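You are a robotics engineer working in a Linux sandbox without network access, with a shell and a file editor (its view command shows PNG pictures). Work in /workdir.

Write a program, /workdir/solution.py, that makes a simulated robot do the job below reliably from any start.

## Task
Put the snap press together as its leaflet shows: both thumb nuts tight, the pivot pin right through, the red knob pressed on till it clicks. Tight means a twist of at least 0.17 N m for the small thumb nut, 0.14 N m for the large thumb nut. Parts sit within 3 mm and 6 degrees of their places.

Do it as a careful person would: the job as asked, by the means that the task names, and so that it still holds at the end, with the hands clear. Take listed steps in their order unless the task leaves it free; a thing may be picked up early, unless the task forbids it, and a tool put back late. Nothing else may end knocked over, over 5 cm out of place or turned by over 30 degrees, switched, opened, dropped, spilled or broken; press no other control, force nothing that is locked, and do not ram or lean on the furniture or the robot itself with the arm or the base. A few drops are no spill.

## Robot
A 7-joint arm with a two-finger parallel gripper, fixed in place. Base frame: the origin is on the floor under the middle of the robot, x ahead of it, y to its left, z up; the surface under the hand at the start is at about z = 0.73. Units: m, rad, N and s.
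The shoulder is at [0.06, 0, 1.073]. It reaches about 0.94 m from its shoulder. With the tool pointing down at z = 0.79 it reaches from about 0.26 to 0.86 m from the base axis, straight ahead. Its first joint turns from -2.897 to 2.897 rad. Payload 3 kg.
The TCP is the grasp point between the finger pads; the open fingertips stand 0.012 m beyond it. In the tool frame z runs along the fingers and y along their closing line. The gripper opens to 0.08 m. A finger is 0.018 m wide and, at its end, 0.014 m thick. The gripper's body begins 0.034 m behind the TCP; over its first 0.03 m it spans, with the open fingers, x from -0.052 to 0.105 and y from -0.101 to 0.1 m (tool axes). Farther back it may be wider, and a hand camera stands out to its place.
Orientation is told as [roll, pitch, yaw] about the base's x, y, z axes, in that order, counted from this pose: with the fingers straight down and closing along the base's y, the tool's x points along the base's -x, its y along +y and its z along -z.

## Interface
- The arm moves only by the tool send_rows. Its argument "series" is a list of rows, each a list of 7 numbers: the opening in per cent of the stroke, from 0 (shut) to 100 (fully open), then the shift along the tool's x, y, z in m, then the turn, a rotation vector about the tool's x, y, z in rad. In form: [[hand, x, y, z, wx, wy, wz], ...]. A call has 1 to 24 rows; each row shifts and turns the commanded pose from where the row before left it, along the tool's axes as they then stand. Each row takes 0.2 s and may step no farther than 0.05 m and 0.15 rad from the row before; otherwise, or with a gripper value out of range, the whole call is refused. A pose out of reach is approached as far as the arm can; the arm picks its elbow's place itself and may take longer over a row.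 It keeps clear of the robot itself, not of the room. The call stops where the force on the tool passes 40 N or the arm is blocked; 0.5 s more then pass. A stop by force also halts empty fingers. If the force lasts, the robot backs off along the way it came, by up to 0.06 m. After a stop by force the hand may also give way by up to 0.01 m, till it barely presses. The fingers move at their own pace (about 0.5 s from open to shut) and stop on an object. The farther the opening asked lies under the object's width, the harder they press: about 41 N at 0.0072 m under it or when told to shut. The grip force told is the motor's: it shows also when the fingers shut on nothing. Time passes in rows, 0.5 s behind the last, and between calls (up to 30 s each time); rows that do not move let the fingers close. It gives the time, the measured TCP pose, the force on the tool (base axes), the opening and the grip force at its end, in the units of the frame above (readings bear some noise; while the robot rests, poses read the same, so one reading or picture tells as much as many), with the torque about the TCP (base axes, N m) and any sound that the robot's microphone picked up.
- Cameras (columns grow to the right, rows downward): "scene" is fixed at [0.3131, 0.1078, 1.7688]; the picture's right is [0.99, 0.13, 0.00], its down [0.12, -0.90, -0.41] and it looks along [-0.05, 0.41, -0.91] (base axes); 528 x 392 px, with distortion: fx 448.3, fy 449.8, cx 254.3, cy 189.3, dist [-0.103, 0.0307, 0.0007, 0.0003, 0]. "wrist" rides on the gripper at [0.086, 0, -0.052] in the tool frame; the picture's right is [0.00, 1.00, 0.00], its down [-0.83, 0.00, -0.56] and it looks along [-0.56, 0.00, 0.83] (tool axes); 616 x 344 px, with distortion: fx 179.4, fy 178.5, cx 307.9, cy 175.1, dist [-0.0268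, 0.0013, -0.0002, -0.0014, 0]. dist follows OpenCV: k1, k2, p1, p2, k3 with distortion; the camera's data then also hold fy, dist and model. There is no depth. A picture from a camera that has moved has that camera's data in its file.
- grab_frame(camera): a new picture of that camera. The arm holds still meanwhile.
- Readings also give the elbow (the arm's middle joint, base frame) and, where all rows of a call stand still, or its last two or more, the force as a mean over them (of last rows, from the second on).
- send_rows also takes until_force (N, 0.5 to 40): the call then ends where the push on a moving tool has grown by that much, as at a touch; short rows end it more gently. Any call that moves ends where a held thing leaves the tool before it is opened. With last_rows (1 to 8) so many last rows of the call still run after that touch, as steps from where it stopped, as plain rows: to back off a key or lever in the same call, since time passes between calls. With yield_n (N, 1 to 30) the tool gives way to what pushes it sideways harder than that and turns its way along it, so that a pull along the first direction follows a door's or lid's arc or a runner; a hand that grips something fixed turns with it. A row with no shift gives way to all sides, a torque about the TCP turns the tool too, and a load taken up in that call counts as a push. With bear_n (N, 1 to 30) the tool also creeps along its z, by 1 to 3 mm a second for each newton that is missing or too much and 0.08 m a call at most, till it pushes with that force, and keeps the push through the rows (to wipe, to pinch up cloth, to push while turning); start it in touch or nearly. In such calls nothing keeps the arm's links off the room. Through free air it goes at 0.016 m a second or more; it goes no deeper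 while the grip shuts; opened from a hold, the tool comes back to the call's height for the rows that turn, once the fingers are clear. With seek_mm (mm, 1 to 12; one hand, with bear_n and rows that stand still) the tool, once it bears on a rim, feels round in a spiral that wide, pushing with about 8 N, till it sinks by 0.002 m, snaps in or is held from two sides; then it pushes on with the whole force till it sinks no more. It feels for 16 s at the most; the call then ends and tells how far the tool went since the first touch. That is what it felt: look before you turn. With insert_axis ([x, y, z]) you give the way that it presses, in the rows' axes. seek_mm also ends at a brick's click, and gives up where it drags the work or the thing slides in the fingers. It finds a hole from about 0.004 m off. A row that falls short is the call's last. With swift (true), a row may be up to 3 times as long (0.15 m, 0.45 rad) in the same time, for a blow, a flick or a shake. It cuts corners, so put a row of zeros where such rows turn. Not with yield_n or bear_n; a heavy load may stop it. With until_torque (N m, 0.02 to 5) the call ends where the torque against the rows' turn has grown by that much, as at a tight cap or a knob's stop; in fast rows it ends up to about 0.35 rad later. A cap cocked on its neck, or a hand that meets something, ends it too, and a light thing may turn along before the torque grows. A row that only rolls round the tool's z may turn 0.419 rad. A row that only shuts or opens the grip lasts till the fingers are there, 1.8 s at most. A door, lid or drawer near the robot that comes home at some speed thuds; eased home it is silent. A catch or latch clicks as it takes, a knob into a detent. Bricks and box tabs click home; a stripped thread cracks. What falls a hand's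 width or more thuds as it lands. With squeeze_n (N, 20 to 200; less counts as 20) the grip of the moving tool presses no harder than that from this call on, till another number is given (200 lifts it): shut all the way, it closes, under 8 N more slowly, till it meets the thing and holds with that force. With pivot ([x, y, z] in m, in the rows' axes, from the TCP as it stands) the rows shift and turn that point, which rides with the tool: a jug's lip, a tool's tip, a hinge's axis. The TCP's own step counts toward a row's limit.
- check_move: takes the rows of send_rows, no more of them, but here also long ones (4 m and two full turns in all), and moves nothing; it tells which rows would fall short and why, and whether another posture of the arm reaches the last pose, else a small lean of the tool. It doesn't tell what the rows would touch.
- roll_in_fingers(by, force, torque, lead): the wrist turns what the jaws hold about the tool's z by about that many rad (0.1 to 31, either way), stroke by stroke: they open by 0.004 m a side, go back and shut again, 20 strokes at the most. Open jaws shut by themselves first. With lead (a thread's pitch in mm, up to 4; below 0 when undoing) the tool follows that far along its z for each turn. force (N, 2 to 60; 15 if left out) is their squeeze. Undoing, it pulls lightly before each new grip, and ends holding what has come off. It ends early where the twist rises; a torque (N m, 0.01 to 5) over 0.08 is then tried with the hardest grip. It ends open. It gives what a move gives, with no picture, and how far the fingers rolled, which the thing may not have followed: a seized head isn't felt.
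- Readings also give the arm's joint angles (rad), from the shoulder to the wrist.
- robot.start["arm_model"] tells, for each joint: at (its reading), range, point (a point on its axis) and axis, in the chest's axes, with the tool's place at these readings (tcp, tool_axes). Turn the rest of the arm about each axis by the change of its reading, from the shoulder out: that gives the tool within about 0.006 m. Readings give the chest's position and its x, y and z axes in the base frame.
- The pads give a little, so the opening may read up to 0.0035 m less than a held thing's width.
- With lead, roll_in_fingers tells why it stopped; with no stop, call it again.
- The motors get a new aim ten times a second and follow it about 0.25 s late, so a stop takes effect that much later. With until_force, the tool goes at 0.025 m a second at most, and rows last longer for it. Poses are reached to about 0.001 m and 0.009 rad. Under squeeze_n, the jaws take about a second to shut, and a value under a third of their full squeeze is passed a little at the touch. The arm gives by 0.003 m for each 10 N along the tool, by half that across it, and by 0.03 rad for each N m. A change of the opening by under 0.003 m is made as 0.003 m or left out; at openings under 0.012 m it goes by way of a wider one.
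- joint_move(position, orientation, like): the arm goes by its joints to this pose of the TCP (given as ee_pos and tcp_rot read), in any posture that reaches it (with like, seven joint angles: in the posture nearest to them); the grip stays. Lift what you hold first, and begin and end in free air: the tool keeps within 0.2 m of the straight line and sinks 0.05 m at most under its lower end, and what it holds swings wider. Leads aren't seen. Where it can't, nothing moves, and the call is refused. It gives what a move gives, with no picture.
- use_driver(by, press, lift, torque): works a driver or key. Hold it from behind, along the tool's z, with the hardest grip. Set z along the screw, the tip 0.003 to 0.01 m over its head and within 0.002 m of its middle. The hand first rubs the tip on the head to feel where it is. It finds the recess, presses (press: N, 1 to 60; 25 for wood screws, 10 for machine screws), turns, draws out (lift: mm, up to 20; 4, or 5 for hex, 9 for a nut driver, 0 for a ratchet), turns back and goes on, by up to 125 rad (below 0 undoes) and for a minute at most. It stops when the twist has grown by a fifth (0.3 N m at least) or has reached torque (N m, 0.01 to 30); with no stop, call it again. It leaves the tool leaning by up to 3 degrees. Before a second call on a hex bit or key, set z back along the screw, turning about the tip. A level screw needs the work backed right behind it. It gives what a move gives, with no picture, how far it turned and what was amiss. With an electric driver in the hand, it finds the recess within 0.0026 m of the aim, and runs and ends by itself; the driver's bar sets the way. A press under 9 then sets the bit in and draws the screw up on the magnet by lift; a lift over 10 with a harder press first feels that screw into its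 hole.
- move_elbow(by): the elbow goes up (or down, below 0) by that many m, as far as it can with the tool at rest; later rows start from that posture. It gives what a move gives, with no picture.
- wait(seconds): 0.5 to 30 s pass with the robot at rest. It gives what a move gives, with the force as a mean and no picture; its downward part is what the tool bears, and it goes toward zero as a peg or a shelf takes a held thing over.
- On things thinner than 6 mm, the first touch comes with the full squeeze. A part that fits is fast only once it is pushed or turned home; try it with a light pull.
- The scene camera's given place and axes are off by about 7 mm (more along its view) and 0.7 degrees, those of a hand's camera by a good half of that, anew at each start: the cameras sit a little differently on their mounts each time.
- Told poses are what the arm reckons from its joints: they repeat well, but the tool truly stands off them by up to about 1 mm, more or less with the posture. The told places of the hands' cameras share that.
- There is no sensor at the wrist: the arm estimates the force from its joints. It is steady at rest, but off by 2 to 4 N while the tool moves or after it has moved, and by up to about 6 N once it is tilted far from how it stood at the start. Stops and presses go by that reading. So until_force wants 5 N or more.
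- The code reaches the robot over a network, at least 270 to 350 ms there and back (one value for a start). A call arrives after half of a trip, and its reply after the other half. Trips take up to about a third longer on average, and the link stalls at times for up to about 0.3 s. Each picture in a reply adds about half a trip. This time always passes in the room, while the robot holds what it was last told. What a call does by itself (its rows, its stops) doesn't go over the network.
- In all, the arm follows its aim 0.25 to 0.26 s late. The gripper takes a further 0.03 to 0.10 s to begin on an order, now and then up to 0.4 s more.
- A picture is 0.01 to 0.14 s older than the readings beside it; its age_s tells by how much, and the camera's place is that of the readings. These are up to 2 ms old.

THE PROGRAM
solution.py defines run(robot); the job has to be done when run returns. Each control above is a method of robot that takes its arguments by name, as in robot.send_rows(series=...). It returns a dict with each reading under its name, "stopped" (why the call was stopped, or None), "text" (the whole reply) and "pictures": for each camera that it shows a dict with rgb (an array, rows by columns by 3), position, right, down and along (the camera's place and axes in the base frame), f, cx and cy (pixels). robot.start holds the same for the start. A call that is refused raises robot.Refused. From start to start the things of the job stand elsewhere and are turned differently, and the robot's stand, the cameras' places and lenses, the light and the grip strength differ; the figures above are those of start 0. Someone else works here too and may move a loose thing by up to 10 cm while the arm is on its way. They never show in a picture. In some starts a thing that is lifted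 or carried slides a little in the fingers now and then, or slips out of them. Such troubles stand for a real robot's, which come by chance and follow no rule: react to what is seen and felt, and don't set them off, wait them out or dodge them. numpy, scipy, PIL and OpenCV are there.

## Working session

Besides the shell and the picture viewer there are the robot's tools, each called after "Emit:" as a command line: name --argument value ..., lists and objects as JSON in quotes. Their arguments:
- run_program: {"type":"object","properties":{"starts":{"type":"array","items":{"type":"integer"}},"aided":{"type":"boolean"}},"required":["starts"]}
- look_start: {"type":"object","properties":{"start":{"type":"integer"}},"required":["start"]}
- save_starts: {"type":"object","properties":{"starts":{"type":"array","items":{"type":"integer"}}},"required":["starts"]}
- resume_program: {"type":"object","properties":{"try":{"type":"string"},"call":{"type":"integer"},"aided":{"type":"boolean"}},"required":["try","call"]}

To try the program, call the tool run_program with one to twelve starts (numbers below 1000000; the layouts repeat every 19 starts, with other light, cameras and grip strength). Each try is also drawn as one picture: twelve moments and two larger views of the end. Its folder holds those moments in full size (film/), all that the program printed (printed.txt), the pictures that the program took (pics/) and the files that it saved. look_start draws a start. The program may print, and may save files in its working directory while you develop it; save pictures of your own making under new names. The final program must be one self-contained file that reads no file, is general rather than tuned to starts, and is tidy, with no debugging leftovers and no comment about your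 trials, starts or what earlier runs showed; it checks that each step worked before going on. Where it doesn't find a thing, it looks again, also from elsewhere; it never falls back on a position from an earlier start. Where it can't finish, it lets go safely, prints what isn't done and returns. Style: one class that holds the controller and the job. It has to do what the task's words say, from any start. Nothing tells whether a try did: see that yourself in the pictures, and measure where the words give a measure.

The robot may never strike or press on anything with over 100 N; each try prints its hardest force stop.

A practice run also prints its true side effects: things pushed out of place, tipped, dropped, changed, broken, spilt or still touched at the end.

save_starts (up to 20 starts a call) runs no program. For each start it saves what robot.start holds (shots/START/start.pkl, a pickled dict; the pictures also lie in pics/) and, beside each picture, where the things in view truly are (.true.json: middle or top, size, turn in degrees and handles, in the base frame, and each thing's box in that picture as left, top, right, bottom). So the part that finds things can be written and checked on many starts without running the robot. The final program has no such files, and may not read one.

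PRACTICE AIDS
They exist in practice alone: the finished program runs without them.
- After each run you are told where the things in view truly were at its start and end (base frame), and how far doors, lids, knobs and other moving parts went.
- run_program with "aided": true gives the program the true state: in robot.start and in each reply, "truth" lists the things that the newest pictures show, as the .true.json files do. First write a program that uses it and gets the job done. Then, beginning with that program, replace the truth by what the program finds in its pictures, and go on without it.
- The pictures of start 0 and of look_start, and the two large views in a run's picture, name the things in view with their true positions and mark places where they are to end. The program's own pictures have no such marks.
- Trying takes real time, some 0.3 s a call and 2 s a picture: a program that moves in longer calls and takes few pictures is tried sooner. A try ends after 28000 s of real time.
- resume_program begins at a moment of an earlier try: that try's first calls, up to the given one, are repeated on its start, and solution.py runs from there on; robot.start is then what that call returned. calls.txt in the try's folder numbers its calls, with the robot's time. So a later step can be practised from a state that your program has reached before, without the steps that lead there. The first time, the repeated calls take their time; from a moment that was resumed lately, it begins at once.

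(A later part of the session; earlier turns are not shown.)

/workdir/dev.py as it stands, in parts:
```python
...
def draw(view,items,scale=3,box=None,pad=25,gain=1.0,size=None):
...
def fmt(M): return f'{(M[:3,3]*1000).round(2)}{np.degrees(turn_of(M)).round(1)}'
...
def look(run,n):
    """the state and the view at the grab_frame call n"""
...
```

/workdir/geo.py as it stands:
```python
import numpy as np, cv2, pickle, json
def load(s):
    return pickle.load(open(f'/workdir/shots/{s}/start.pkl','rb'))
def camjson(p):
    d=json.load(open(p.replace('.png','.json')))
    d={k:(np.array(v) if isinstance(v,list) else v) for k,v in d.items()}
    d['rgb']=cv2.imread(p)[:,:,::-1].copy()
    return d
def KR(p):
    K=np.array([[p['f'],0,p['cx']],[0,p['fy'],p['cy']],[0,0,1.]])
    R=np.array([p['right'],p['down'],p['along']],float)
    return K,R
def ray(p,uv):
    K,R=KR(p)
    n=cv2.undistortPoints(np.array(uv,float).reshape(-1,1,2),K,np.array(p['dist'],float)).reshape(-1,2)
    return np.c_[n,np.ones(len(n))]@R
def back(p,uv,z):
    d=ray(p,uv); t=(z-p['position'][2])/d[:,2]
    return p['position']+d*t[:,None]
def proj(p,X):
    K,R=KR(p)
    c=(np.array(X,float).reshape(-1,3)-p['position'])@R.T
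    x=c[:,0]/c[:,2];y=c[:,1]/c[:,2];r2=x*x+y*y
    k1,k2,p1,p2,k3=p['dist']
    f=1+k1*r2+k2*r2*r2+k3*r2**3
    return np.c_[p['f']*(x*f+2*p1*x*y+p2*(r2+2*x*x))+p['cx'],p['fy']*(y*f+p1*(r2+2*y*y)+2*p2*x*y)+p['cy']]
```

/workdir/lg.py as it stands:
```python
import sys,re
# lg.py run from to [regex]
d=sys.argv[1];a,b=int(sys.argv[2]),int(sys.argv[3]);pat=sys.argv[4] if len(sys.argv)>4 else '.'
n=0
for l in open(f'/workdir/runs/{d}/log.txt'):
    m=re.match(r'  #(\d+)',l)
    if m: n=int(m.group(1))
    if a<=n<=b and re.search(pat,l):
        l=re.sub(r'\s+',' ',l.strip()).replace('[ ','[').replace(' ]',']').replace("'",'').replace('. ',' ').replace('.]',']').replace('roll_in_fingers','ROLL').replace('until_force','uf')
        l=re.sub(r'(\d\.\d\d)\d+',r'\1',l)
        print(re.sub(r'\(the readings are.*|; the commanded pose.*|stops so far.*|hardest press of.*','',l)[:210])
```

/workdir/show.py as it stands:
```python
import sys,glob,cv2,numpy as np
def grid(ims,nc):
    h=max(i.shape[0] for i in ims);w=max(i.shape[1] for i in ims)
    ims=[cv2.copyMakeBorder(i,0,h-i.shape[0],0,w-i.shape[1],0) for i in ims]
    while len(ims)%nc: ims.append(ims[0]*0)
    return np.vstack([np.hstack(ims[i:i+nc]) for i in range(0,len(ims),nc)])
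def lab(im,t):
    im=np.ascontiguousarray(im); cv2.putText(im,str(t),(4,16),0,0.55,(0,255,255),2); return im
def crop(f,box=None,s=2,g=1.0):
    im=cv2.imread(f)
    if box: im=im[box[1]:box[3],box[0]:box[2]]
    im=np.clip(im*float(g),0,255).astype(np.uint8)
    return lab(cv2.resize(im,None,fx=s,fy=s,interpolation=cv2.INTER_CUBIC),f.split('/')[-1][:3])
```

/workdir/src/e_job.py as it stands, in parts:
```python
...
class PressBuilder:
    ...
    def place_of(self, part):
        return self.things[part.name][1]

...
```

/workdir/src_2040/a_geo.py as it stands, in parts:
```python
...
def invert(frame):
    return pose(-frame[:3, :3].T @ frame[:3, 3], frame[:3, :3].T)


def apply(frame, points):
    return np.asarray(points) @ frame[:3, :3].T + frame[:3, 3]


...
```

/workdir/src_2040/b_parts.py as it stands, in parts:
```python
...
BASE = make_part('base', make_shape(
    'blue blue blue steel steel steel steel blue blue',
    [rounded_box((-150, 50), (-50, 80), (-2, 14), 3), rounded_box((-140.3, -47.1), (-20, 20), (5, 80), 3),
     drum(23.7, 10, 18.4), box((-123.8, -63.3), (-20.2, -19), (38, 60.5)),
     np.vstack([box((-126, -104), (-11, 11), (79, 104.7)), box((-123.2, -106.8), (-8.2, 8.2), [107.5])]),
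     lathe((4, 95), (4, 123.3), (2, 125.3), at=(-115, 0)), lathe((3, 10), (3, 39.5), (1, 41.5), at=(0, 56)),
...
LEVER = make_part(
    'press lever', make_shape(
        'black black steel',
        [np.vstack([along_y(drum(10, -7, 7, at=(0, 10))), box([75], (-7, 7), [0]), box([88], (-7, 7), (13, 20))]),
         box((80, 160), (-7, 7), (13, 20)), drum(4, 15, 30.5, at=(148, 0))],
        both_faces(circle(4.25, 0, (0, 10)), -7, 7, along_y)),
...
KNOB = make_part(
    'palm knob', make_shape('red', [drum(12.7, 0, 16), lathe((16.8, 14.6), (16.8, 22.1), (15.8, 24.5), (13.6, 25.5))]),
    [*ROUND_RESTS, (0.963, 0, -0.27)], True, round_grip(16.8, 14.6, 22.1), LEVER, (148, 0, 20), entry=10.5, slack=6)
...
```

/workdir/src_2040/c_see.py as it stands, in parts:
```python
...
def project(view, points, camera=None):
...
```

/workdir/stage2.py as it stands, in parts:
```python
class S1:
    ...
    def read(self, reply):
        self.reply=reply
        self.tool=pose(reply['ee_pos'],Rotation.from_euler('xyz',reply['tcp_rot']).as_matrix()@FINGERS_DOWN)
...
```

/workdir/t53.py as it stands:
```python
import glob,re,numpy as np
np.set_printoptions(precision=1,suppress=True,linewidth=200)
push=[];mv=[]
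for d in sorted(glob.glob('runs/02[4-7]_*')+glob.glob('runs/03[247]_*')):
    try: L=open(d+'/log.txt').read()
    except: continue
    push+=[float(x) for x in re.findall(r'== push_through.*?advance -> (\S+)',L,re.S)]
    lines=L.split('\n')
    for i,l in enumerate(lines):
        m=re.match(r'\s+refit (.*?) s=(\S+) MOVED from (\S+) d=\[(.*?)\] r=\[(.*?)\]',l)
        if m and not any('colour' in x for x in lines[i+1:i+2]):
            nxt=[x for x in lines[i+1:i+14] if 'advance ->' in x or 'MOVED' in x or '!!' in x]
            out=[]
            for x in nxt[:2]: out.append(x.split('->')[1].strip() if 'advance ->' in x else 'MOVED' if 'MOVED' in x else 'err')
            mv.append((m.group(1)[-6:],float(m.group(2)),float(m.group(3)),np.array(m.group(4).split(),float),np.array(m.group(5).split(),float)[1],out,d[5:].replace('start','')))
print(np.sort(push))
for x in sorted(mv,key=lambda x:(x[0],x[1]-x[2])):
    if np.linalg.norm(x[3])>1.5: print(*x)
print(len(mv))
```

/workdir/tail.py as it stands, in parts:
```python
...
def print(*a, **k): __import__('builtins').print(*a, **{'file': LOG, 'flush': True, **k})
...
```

```bash
cd /workdir && sed "s/if m and not any('colour'/if m and any('colour'/; s/np.linalg.norm(x\[3\])>1.5/np.linalg.norm(x[3])>2 and x[1]-x[2]<0.25/; s/^print(np.sort(push))//" t53.py > t54.py && python3 t54.py | cut -c1-200; cat > t55.py <<'E'
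exec(open('dev.py').read())
ims=[]
for n in (519,522,526,530):
    me,v=look('037_start109',n)
    items=[(KNOB,me.tool@me.in_hand),(LEVER,me.place_of(LEVER))]
    ims.append(draw(v,items,size=420,pad=30,gain=1.6));ims.append(draw(v,items[:1],size=420,pad=30,gain=1.6)*0+cv2.resize(draw(v,[],box=(lambda px:(*np.maximum(px.min(0)-30,0).astype(int),*np.minimum(px.max(0)+30,v.image.shape[1::-1]).astype(int)))(project(v,apply(items[0][1],np.vstack(KNOB.corners)))),size=420,gain=1.6),ims[-1].shape[1::-1]))
H=max(i.shape[0] for i in ims);W=max(i.shape[1] for i in ims)
ims=[cv2.copyMakeBorder(i,0,H-i.shape[0],0,W-i.shape[1],0) for i in ims]
cv2.imwrite('v.png',np.vstack([np.hstack(ims[0::2]),np.hstack(ims[1::2])]))
E
python3 t55.py; python3 lg.py 037_start109 507 520 | cut -c1-140;  python3 lg.py 037_start109 574 586 | cut -c1-140; python3 lg.py 037_start109 628 654 | cut -c1-140
```

```text
 lever 0.89 0.81 [9.7 0.5 0.4] 1.0 ['err', 'err'] 026_58
 lever 0.92 0.74 [ 1.5 -1.5 -0.7] 0.2 ['err', 'err'] 032_78
er die 0.62 0.53 [-0.   0.7  2.2] -0.0 ['0.6'] 032_77
er die 0.87 0.77 [-0.  -0.1  2. ] -0.0 ['-0.4'] 025_41
m knob 0.79 0.72 [-1.3 -0.4 -1.7] 0.0 [] 027_72
m knob 0.38 0.27 [0.  0.  8.9] -0.0 ['err', 'err'] 025_40
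m knob 0.75 0.63 [-2.  -0.  -1.6] -0.0 [] 037_105
m knob 0.8 0.64 [-1.6 -1.1 -1.6] 0.0 [] 025_55
m knob 0.8 0.63 [-1.3 -0.5 -1.7] -0.0 [] 026_63
m knob 0.84 0.62 [ 0.7  1.3 -1.5] 0.8 [] 024_31
mb nut 0.86 0.79 [ 0.1 -0.   2.4] -1.0 ['0.1'] 024_37
mb nut 0.84 0.77 [ 0.  -0.   2.4] -1.2 ['-0.0'] 024_37
mb nut 0.86 0.79 [0.1 0.  2.5] -1.1 ['-0.1'] 024_37
mb nut 0.85 0.78 [-0.   0.   2.6] -1.2 ['0.2'] 024_37
mb nut 0.86 0.79 [-0.   0.   2.4] -1.2 ['0.7'] 024_37
mb nut 0.86 0.79 [ 0.  -0.   2.5] -1.1 ['0.3'] 024_37
mb nut 0.87 0.8 [ 0.  -0.   2.5] -1.2 ['0.6'] 024_37
mb nut 0.87 0.8 [ 0.1 -0.   2.5] -1.1 ['-0.1'] 024_37
mb nut 0.85 0.78 [ 0.  -0.   2.4] -1.2 ['0.5'] 024_37
mb nut 0.89 0.82 [0.  0.  2.4] -1.1 ['0.4'] 024_37
mb nut 0.89 0.82 [ 0.  -0.   2.4] -1.2 ['0.0'] 024_37
mb nut 0.83 0.75 [ 0.1 -0.1  2.6] -1.0 ['0.3'] 024_37
mb nut 0.86 0.78 [ 0.1 -0.   2.6] -1.0 ['-0.4'] 024_37
mb nut 0.85 0.77 [ 0.1 -0.   2.5] -1.0 ['0.3'] 024_37
mb nut 0.86 0.78 [-0.   0.   2.4] -1.3 ['0.0'] 024_37
mb nut 0.89 0.81 [ 0.1 -0.   2.6] -1.3 ['-0.4'] 024_37
mb nut 0.85 0.77 [ 0.1 -0.   2.5] -1.1 ['-0.5'] 024_37
mb nut 0.88 0.8 [-0.   0.   2.3] -1.2 ['0.5'] 024_37
mb nut 0.87 0.79 [-0.   0.   2.3] -1.2 ['0.6'] 024_37
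mb nut 0.85 0.77 [ 0.1 -0.   2.5] -1.1 ['-0.3'] 024_37
mb nut 0.86 0.78 [ 0.1 -0.1  2.5] -1.0 ['0.1'] 024_37
mb nut 0.85 0.77 [ 0.  -0.   2.4] -1.0 ['0.2'] 024_37
mb nut 0.84 0.76 [-0.  -0.   2.3] -1.3 ['0.0'] 024_37
mb nut 0.88 0.8 [ 0.  -0.   2.4] -1.1 ['0.9'] 024_37
mb nut 0.84 0.75 [ 0.  -0.   2.4] -1.2 ['0.6'] 024_37
mb nut 0.87 0.78 [-0.  -0.   2.5] -1.2 ['-0.0'] 024_37
mb nut 0.84 0.75 [ 0.1 -0.   2.6] -1.1 ['0.2'] 024_37
mb nut 0.89 0.8 [-0.  -0.   2.5] -1.3 ['0.3'] 024_37
mb nut 0.88 0.79 [ 0.1 -0.   2.5] -1.1 ['0.2'] 024_37
mb nut 0.86 0.77 [-0.   0.   2.6] -1.2 ['-0.4'] 024_37
mb nut 0.83 0.74 [ 0.  -0.   2.5] -1.3 ['-0.1'] 024_37
mb nut 0.85 0.76 [ 0.  -0.   2.5] -1.1 ['0.7'] 024_37
mb nut 0.86 0.77 [ 0.  -0.   2.5] -1.2 ['0.5'] 024_37
mb nut 0.83 0.74 [ 0.1 -0.   2.4] -1.0 ['0.4'] 024_37
mb nut 0.89 0.8 [ 0.  -0.   2.5] -1.1 ['-0.3'] 024_37
mb nut 0.85 0.76 [-0.  -0.   2.3] -1.1 ['-0.3'] 024_37
mb nut 0.84 0.75 [ 0.1 -0.   2.4] -1.1 ['-0.2'] 024_37
mb nut 0.8 0.71 [ 0.1 -0.1  2.4] -1.2 ['0.2'] 024_37
mb nut 0.89 0.79 [0.  0.  2.6] -1.3 ['0.3'] 024_37
mb nut 0.84 0.74 [ 0.1 -0.   2.6] -1.1 ['0.2'] 024_37
mb nut 0.85 0.75 [ 0.1 -0.   2.4] -1.1 ['0.4'] 024_37
mb nut 0.87 0.77 [-0.  -0.   2.5] -1.2 ['0.8'] 024_37
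mb nut 0.87 0.77 [-0.  -0.   2.5] -1.2 ['0.4'] 024_37
mb nut 0.88 0.78 [-0.  -0.   2.4] -1.3 ['0.1'] 024_37
mb nut 0.86 0.76 [ 0.  -0.   2.6] -1.2 ['0.1'] 024_37
mb nut 0.89 0.79 [-0.  -0.   2.5] -1.3 ['0.3'] 024_37
mb nut 0.86 0.76 [-0.  -0.   2.4] -1.3 ['-0.1'] 024_37
mb nut 0.87 0.76 [ 0.1 -0.   2.3] -1.3 ['0.2'] 024_37
mb nut 0.87 0.76 [ 0.1 -0.   2.3] -1.3 ['0.2'] 024_37
mb nut 0.86 0.75 [-0.1  0.   2.5] -1.3 ['0.4'] 024_37
mb nut 0.86 0.75 [-0.  -0.   2.4] -1.1 ['0.4'] 024_37
mb nut 0.9 0.78 [ 0.  -0.   2.5] -1.3 ['0.6'] 024_37
mb nut 0.88 0.75 [-0.  -0.   2.5] -1.3 ['-0.0'] 024_37
mb nut 0.87 0.74 [ 0.1 -0.   2.6] -1.1 ['0.4'] 024_37
ot pin 0.75 0.66 [-0.7 -1.6 -4.2] 0.0 ['-0.4'] 032_83
ot pin 0.81 0.68 [-0.7 -1.3 -2.7] 0.0 ['-0.6'] 032_80
ot pin 0.81 0.68 [-0.9 -0.7 -2.1] 0.0 ['-0.5'] 037_107
ot pin 0.84 0.66 [-0.8 -0.6 -2.9] 0.0 ['-0.1'] 027_75
ot pin 0.81 0.63 [-0.6 -1.1 -3.7] 0.6 ['0.2'] 024_32
ot pin 0.84 0.65 [-0.8 -1.2 -3.2] 0.0 ['-0.3'] 025_47
ot pin 0.77 0.58 [-0.8 -1.5 -3.8] 1.0 ['-0.4'] 024_34
ot pin 0.83 0.63 [-1.  -1.5 -3.3] 0.0 ['-0.5'] 037_110
ot pin 0.87 0.65 [-0.9 -0.6 -3.3] 0.0 ['-0.2'] 025_56
ot pin 0.84 0.61 [-1.1 -1.7 -3.6] 0.0 ['-0.2'] 026_60
ot pin 0.92 0.69 [-0.7 -0.3 -3.2] 0.0 ['-0.2'] 027_74
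ot pin 0.9 0.66 [-0.9 -1.7 -2.6] 0.0 ['-0.7'] 032_82
ot pin 0.87 0.63 [-1.  -1.2 -3.3] 0.0 ['-0.3'] 037_102
ot pin 0.89 0.65 [-0.9 -0.6 -3.4] 0.0 ['0.0'] 037_103
ot pin 0.9 0.66 [-0.7 -1.3 -2.5] 0.0 ['-0.6'] 037_111
spring 0.59 0.47 [0.1 0.1 2.2] -0.0 ['0.3'] 037_102
508
#507 t1234 3 p=[-60.16 -51.38 195.48] F=[3.4 -0.6 0.3] Tz=0.14 w=0.0/22
== fit palm knob state 507
plan palm knob: cost 0.07 w34 hold [-0 0 22.1] goal [89.41 -0.25 162.65][-0.3 1.4 -30] lean 1 heading -60 (0.4s)
#508 t1239 19 p=[188.93 -128.08 62.21] F=[0.8 -2.4 -1.6] Tz=0.13 w=43.3/0
fit palm knob s=0.71 d(tool)=[-0.24 0.51 0.1] r=[-0 0 -0] -> [187.89 -128.1 -0.79][0.1 -0.1 44.9]
colour 0.86
track palm knob
#511 t1242 2 p=[187.46 -128.53 47.11] F=[1.6 -0.1 -0.5] Tz=0.11 w=43.3/0
#512 t1245 7 {uf: 7} p=[187.98 -128.11 21.61] F=[1.8 -0.3 -0.9] Tz=0.18 w=43.3/0
advance -> 0.3
fit palm knob s=0.71 d(tool)=[-0.23 -0.1 -0.08] r=[-0 -0 -0] -> [187.93 -127.85 -0.71][0.1 -0.1 44.9]
colour 0.87
track palm knob
#515 t1248 3 p=[188.05 -128.33 21.61] F=[2 -0.3 -1] Tz=0.18 w=32.7/28
#516 t1250 3 p=[187.88 -128.68 51.31] F=[2.5 -0.5 -0.2] Tz=0.02 w=32.7/28
#517 t1254 16 p=[89.96 -0.81 220.74] F=[1.3 -1 -0] Tz=0.03 w=32.3/28
refit palm knob s=0.75 MOVED from 0.67 d=[0.06 0.31 -0.79] r=[-0 -0.7 0] -> [90.12 -0.04 199.41][0.3 1 -30.3] 0.4s
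register 0.71 [-0.2 0.1 0.2]
fit press lever s=0.82 d(tool)=[-0.4 0.22 0.5] r=[-0.3 0.8 0.3] -> [-59 0.53 146.92][-0.1 2.3 -0.3]
#520 t1258 2 p=[91.04 -0.54 199.65] F=[1.2 -0.6 -1.5] Tz=0.16 w=31.9/28
refit palm knob s=0.48 MOVED from 0.33 d=[-0.03 0.11 2.85] r=[-0 -0.1 -0] -> [90 -0.13 175.38][-0.7 2.2 -30.3] 0.4s
register 0.79 [-0.3 0.1 -0.1]
fit press lever s=0.96 d(tool)=[-0.58 0.36 0.32] r=[-0.1 0.7 0.3] -> [-58.88 0.71 146.78][-0.2 2 -0.3]
#574 t1380 3 p=[183.92 -128.53 50.71] F=[2.1 0.4 -0.6] Tz=-0.17 w=32.3/27
#575 t1384 16 p=[91.02 -2.29 219.64] F=[2.3 -0.6 -1.2] Tz=0.20 w=32.3/28
refit palm knob s=0.77 d=[0.23 0.42 0.37] r=[0 -0 0] -> [89.91 -1.88 197.9][1.3 1 59.3] 0.4s
register 0.82 [-0.5 0.7 -0.3]
fit press lever s=0.40 d(tool)=[0.97 -0.78 -0.81] r=[-1.5 -0.8 -1] -> [-58.49 -0.64 150.26][0.6 3.3 0.2]
#578 t1388 2 p=[92.31 0.02 199.95] F=[1.7 -1.3 0.1] Tz=0.03 w=32.3/28
refit palm knob s=0.79 d=[0.17 -0.12 0.01] r=[0 -0 0] -> [90.45 0.19 177.94][2.1 2.8 60.2] 0.4s
register 0.82 [-1 0.7 -0.2]
fit press lever s=0.43 d(tool)=[-0.16 -1.15 0.22] r=[-1.1 -1.8 -1.1] -> [-58.78 0.64 149.32][1.7 3.4 0.3]
#581 t1391 1 p=[91.61 0.6 196.15] F=[0.8 -0.4 -1.6] Tz=0.09 w=32.3/28
#582 t1394 13 {uf: 8} p=[92.18 1.03 190.55] F=[0.8 1.1 2.1] Tz=-0.02 w=32.3/28 stopped in row 7: TOUCH
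advance -> 8.3
refit palm knob s=0.77 d=[0.16 -0.1 -0.08] r=[0 -0 0] -> [90.34 1.29 168.82][3.3 1.9 60.1] 0.5s
register 0.81 [-0.9 0.6 -0.3]
fit press lever s=0.72 d(tool)=[-0.68 -0.27 -0.29] r=[-0.3 0.2 -1.4] -> [-59.42 -0.05 147.65][0.4 1.7 0.6]
#585 t1399 10 {uf: 10} p=[91.9 1.04 190.15] F=[1.1 0.3 2.3] Tz=-0.03 w=32.3/28 stopped in row 7: TOUCH
advance -> 0.5
== press_on state 585
#586 t1400 3 p=[91.47 1.18 190.15] F=[3.1 -1.2 6.6] Tz=0.06 w=32.3/28
#628 t1493 18 p=[91.45 1.39 219.35] F=[1.4 -1.1 -0.6] Tz=0.10 w=32.3/28
refit palm knob s=0.82 d=[-0.11 0.28 -0.23] r=[0 0 0] -> [90.34 0.46 198.17][2.4 2.3 149.6] 0.4s
register 0.78 [-1.4 0.2 0]
fit press lever s=0.26 d(tool)=[0.18 0.82 1.2] r=[0.3 -1 -0.1] -> [-58.94 -0.12 148.16][-1.3 3.2 -0.5]
#631 t1497 2 p=[89.98 1.09 197.35] F=[2.2 0.1 0.9] Tz=0.07 w=32.3/29
refit palm knob s=0.69 d=[0 -0.08 -0.03] r=[-0 -0 0] -> [88.6 0.01 176.22][3.3 3.1 149.6] 0.2s
register 0.76 [-1 0.1 -0.2]
fit press lever s=0.21 d(tool)=[-0.21 0.37 -0.07] r=[0 0.1 0.3] -> [-59.2 0.61 147.97][-1 2.1 -0.8]
#634 t1500 1 p=[90.19 -0.25 197.25] F=[3.3 0.7 -1.3] Tz=0.07 w=32.3/28
#635 t1502 13 {uf: 8} p=[90.55 0.4 190.65] F=[2.5 -1.6 3.5] Tz=0.05 w=32.3/28 stopped in row 6: TOUCH
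advance -> 7.1
refit palm knob s=0.69 d=[0.02 0.01 0.03] r=[-0 -0 0] -> [89.45 -0.36 169.46][2.4 1.9 149.3] 0.4s
register 0.76 [-1.3 0.2 -0.1]
fit press lever s=0.34 d(tool)=[-0.33 0.63 0.15] r=[0.1 0.2 0.5] -> [-59.19 0.63 147.7][-0.9 2 -1.1]
#638 t1507 11 {uf: 10} p=[89.92 0.05 190.45] F=[3.6 -1.5 3.3] Tz=0.06 w=32.3/28 stopped in row 6: TOUCH
advance -> 0.8
#639 t1519 3 {bear_n: 12, seek_mm: 3, insert_axis: [-0.00, 0.00, 0.99]} p=[92.83 3.11 181.16] F=[0.8 -0.9 3] Tz=0.06 w=32.3/28 stopped in ro
refit palm knob s=0.79 d=[0.01 0.08 0.03] r=[-0 0 0] -> [91.41 2.47 160.05][3.5 1.8 149.7] 0.5s
register 0.80 [-1.4 -0.1 -0.3]
fit press lever s=0.56 d(tool)=[0.62 -1.21 0.69] r=[-0.3 0.6 0.2] -> [-59.18 2.31 146.44][-1 1.5 -0.8]
#642 t1523 7 {uf: 10} p=[92.83 4.24 181.06] F=[-0.9 -1.3 1.6] Tz=0.03 w=32.3/28 stopped in row 5: TOUCH
advance -> 0.9
== press_on state 642
#643 t1525 3 p=[92.83 3.67 180.66] F=[1.1 0.1 6] Tz=0.19 w=32.3/28
#644 t1526 3 p=[92.76 4.03 180.76] F=[1.8 -0.8 9] Tz=0.12 w=32.3/28
#645 t1528 3 p=[92.83 4.24 180.26] F=[1.7 -1 12.3] Tz=0.13 w=32.3/28
#646 t1529 3 p=[93.19 4.6 179.66] F=[1.6 -1 13.6] Tz=0.13 w=32.3/28
#647 t1531 3 p=[92.76 4.74 178.66] F=[1.5 -0.4 14.5] Tz=0.07 w=32.3/28 heard: snap
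#648 t1532 4 p=[92.62 4.03 179.46] F=[1.1 -0.9 5.2] Tz=-0.01 w=32.3/28
#649 t1534 4 p=[90.77 -1.06 181.54] F=[5.3 -0.1 -1.5] Tz=0.09 w=32.3/28
#650 t1536 3 p=[89.64 -1.06 181.64] F=[3.3 -1.2 -0.4] Tz=0.11 w=42.2/0
#651 t1537 3 p=[89.25 -1.22 216.84] F=[3.2 -0.9 -0.8] Tz=-0.08 w=42.2/0
register 0.77 [-1.2 -0.1 -0.1]
refit palm knob s=0.87 MOVED from 0.29 d=[-2.19 -0.14 -1.47] r=[-0 0 0] -> [90.61 -1.14 160.91][2.2 0.6 149.5] 0.4s
colour 0.94
seat palm knob
inspect -> -1.5
#654 t1542 6 p=[89.25 -0.65 298.44] F=[1.3 -0.7 -1.9] Tz=0.13 w=42.2/0
The press is put together.
== end state 654
```

View /workdir/v.png

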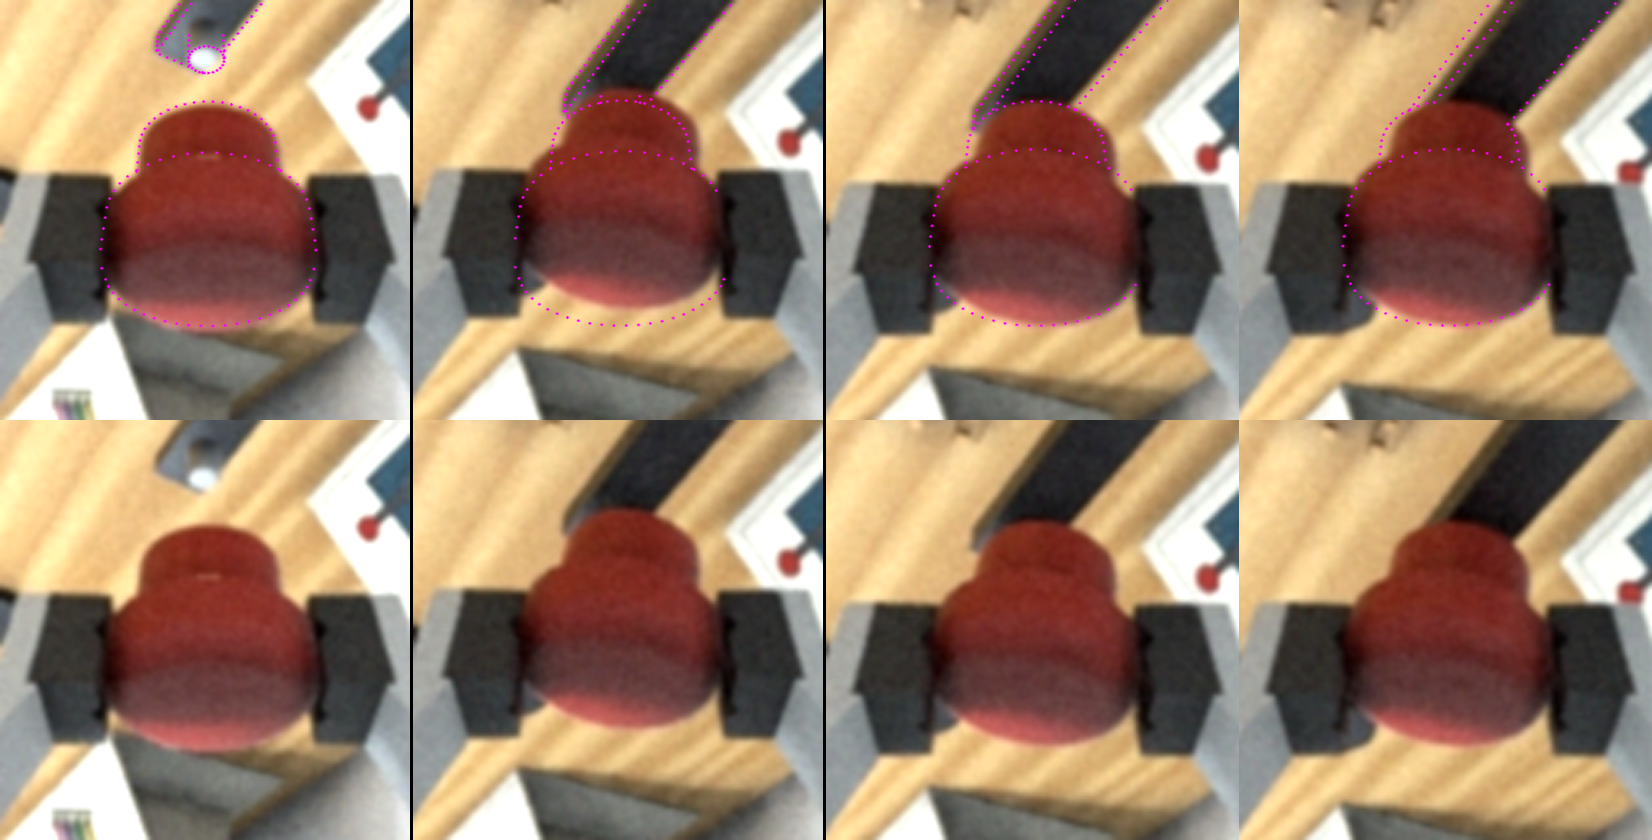

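```bash
cd /workdir && python3 lg.py 037_start109 550 556 | cut -c1-140; python3 lg.py 037_start109 604 610 | cut -c1-140; cat > t55.py <<'E'
exec(open('dev.py').read())
ims=[]
for n in (555,577,580,609,630,633):
    try: me,v=look('037_start109',n)
    except Exception as e: print(n,e);continue
    items=[(LEVER,me.place_of(LEVER))]+([(KNOB,me.tool@me.in_hand)] if me.held else [])
    print(n,fmt(invert(me.place_of(BASE))@me.place_of(LEVER)))
    ims.append(draw(v,items,size=520,pad=30,gain=1.6))
H=max(i.shape[0] for i in ims);W=max(i.shape[1] for i in ims)
ims=[cv2.copyMakeBorder(i,0,H-i.shape[0],0,W-i.shape[1],0) for i in ims]
cv2.imwrite('v.png',np.vstack([np.hstack(ims[:3]),np.hstack(ims[3:])]))
E
python3 t55.py
```

```text
#550 t1318 18 {uf: 6} p=[187.77 -127.77 25.11] F=[1.6 -2 2] Tz=0.13 w=31.9/28 stopped in row 5: TOUCH
advance -> 2.5
#551 t1319 3 p=[187.77 -127.77 25.01] F=[2 -1.6 1.6] Tz=0.14 w=42.9/0
#552 t1321 3 p=[187.66 -128.21 60.21] F=[0.8 0.8 -1.8] Tz=0.02 w=42.9/0
#553 t1325 18 p=[16.21 0.82 219.98] F=[3 1.1 1] Tz=0.00 w=80.2/0
register 0.80 [0.1 0.8 -0.3]
refit press lever s=0.43 d=[0.48 0.18 0.54] r=[0.6 -0.2 -0.9] -> [-59.29 1.12 147.19][0.6 1.5 -0.8] 0.4s
colour 0.60
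seat press lever
inspect -> 0.5
== find palm knob state 555
#556 t1332 16 p=[187.38 -128.91 139.41] F=[1.8 0.3 0.5] Tz=0.18 w=80.2/0
#604 t1433 18 {uf: 6} p=[183.17 -127.96 20.91] F=[3.3 -0.2 0.9] Tz=0.19 w=31.9/27 stopped in row 11: TOUCH
advance -> -0.7
#605 t1435 3 p=[183.17 -127.96 20.91] F=[3.8 0.1 -0.2] Tz=0.19 w=41.8/0
#606 t1436 3 p=[183.21 -128.41 56] F=[1.4 -0.4 -1.2] Tz=-0.02 w=41.8/0
#607 t1441 18 p=[15.99 -0.81 220.78] F=[2.1 0.2 -0.9] Tz=0.10 w=79.8/0
register 0.88 [0.3 0.6 -0.4]
refit press lever s=0.39 d=[0.68 0.43 0.55] r=[-1.1 0.5 -0.7] -> [-59.24 0.63 148.03][-1.1 2.2 -0.6] 0.4s
colour 0.46
seat press lever
inspect -> 0.6
== find palm knob state 609
#610 t1448 16 p=[184.41 -127.77 139.91] F=[3.5 -1.4 -0.3] Tz=0.01 w=79.8/0
555 [-59.04  -0.2  146.25][ 0.1  1.4 -0. ]
577 [-59.29   1.12 147.19][ 0.6  1.5 -0.8]
580 [-59.29   1.12 147.19][ 0.6  1.5 -0.8]
609 [-59.29   1.12 147.19][ 0.6  1.5 -0.8]
630 [-59.24   0.63 148.03][-1.1  2.2 -0.6]
633 [-59.24   0.63 148.03][-1.1  2.2 -0.6]
```

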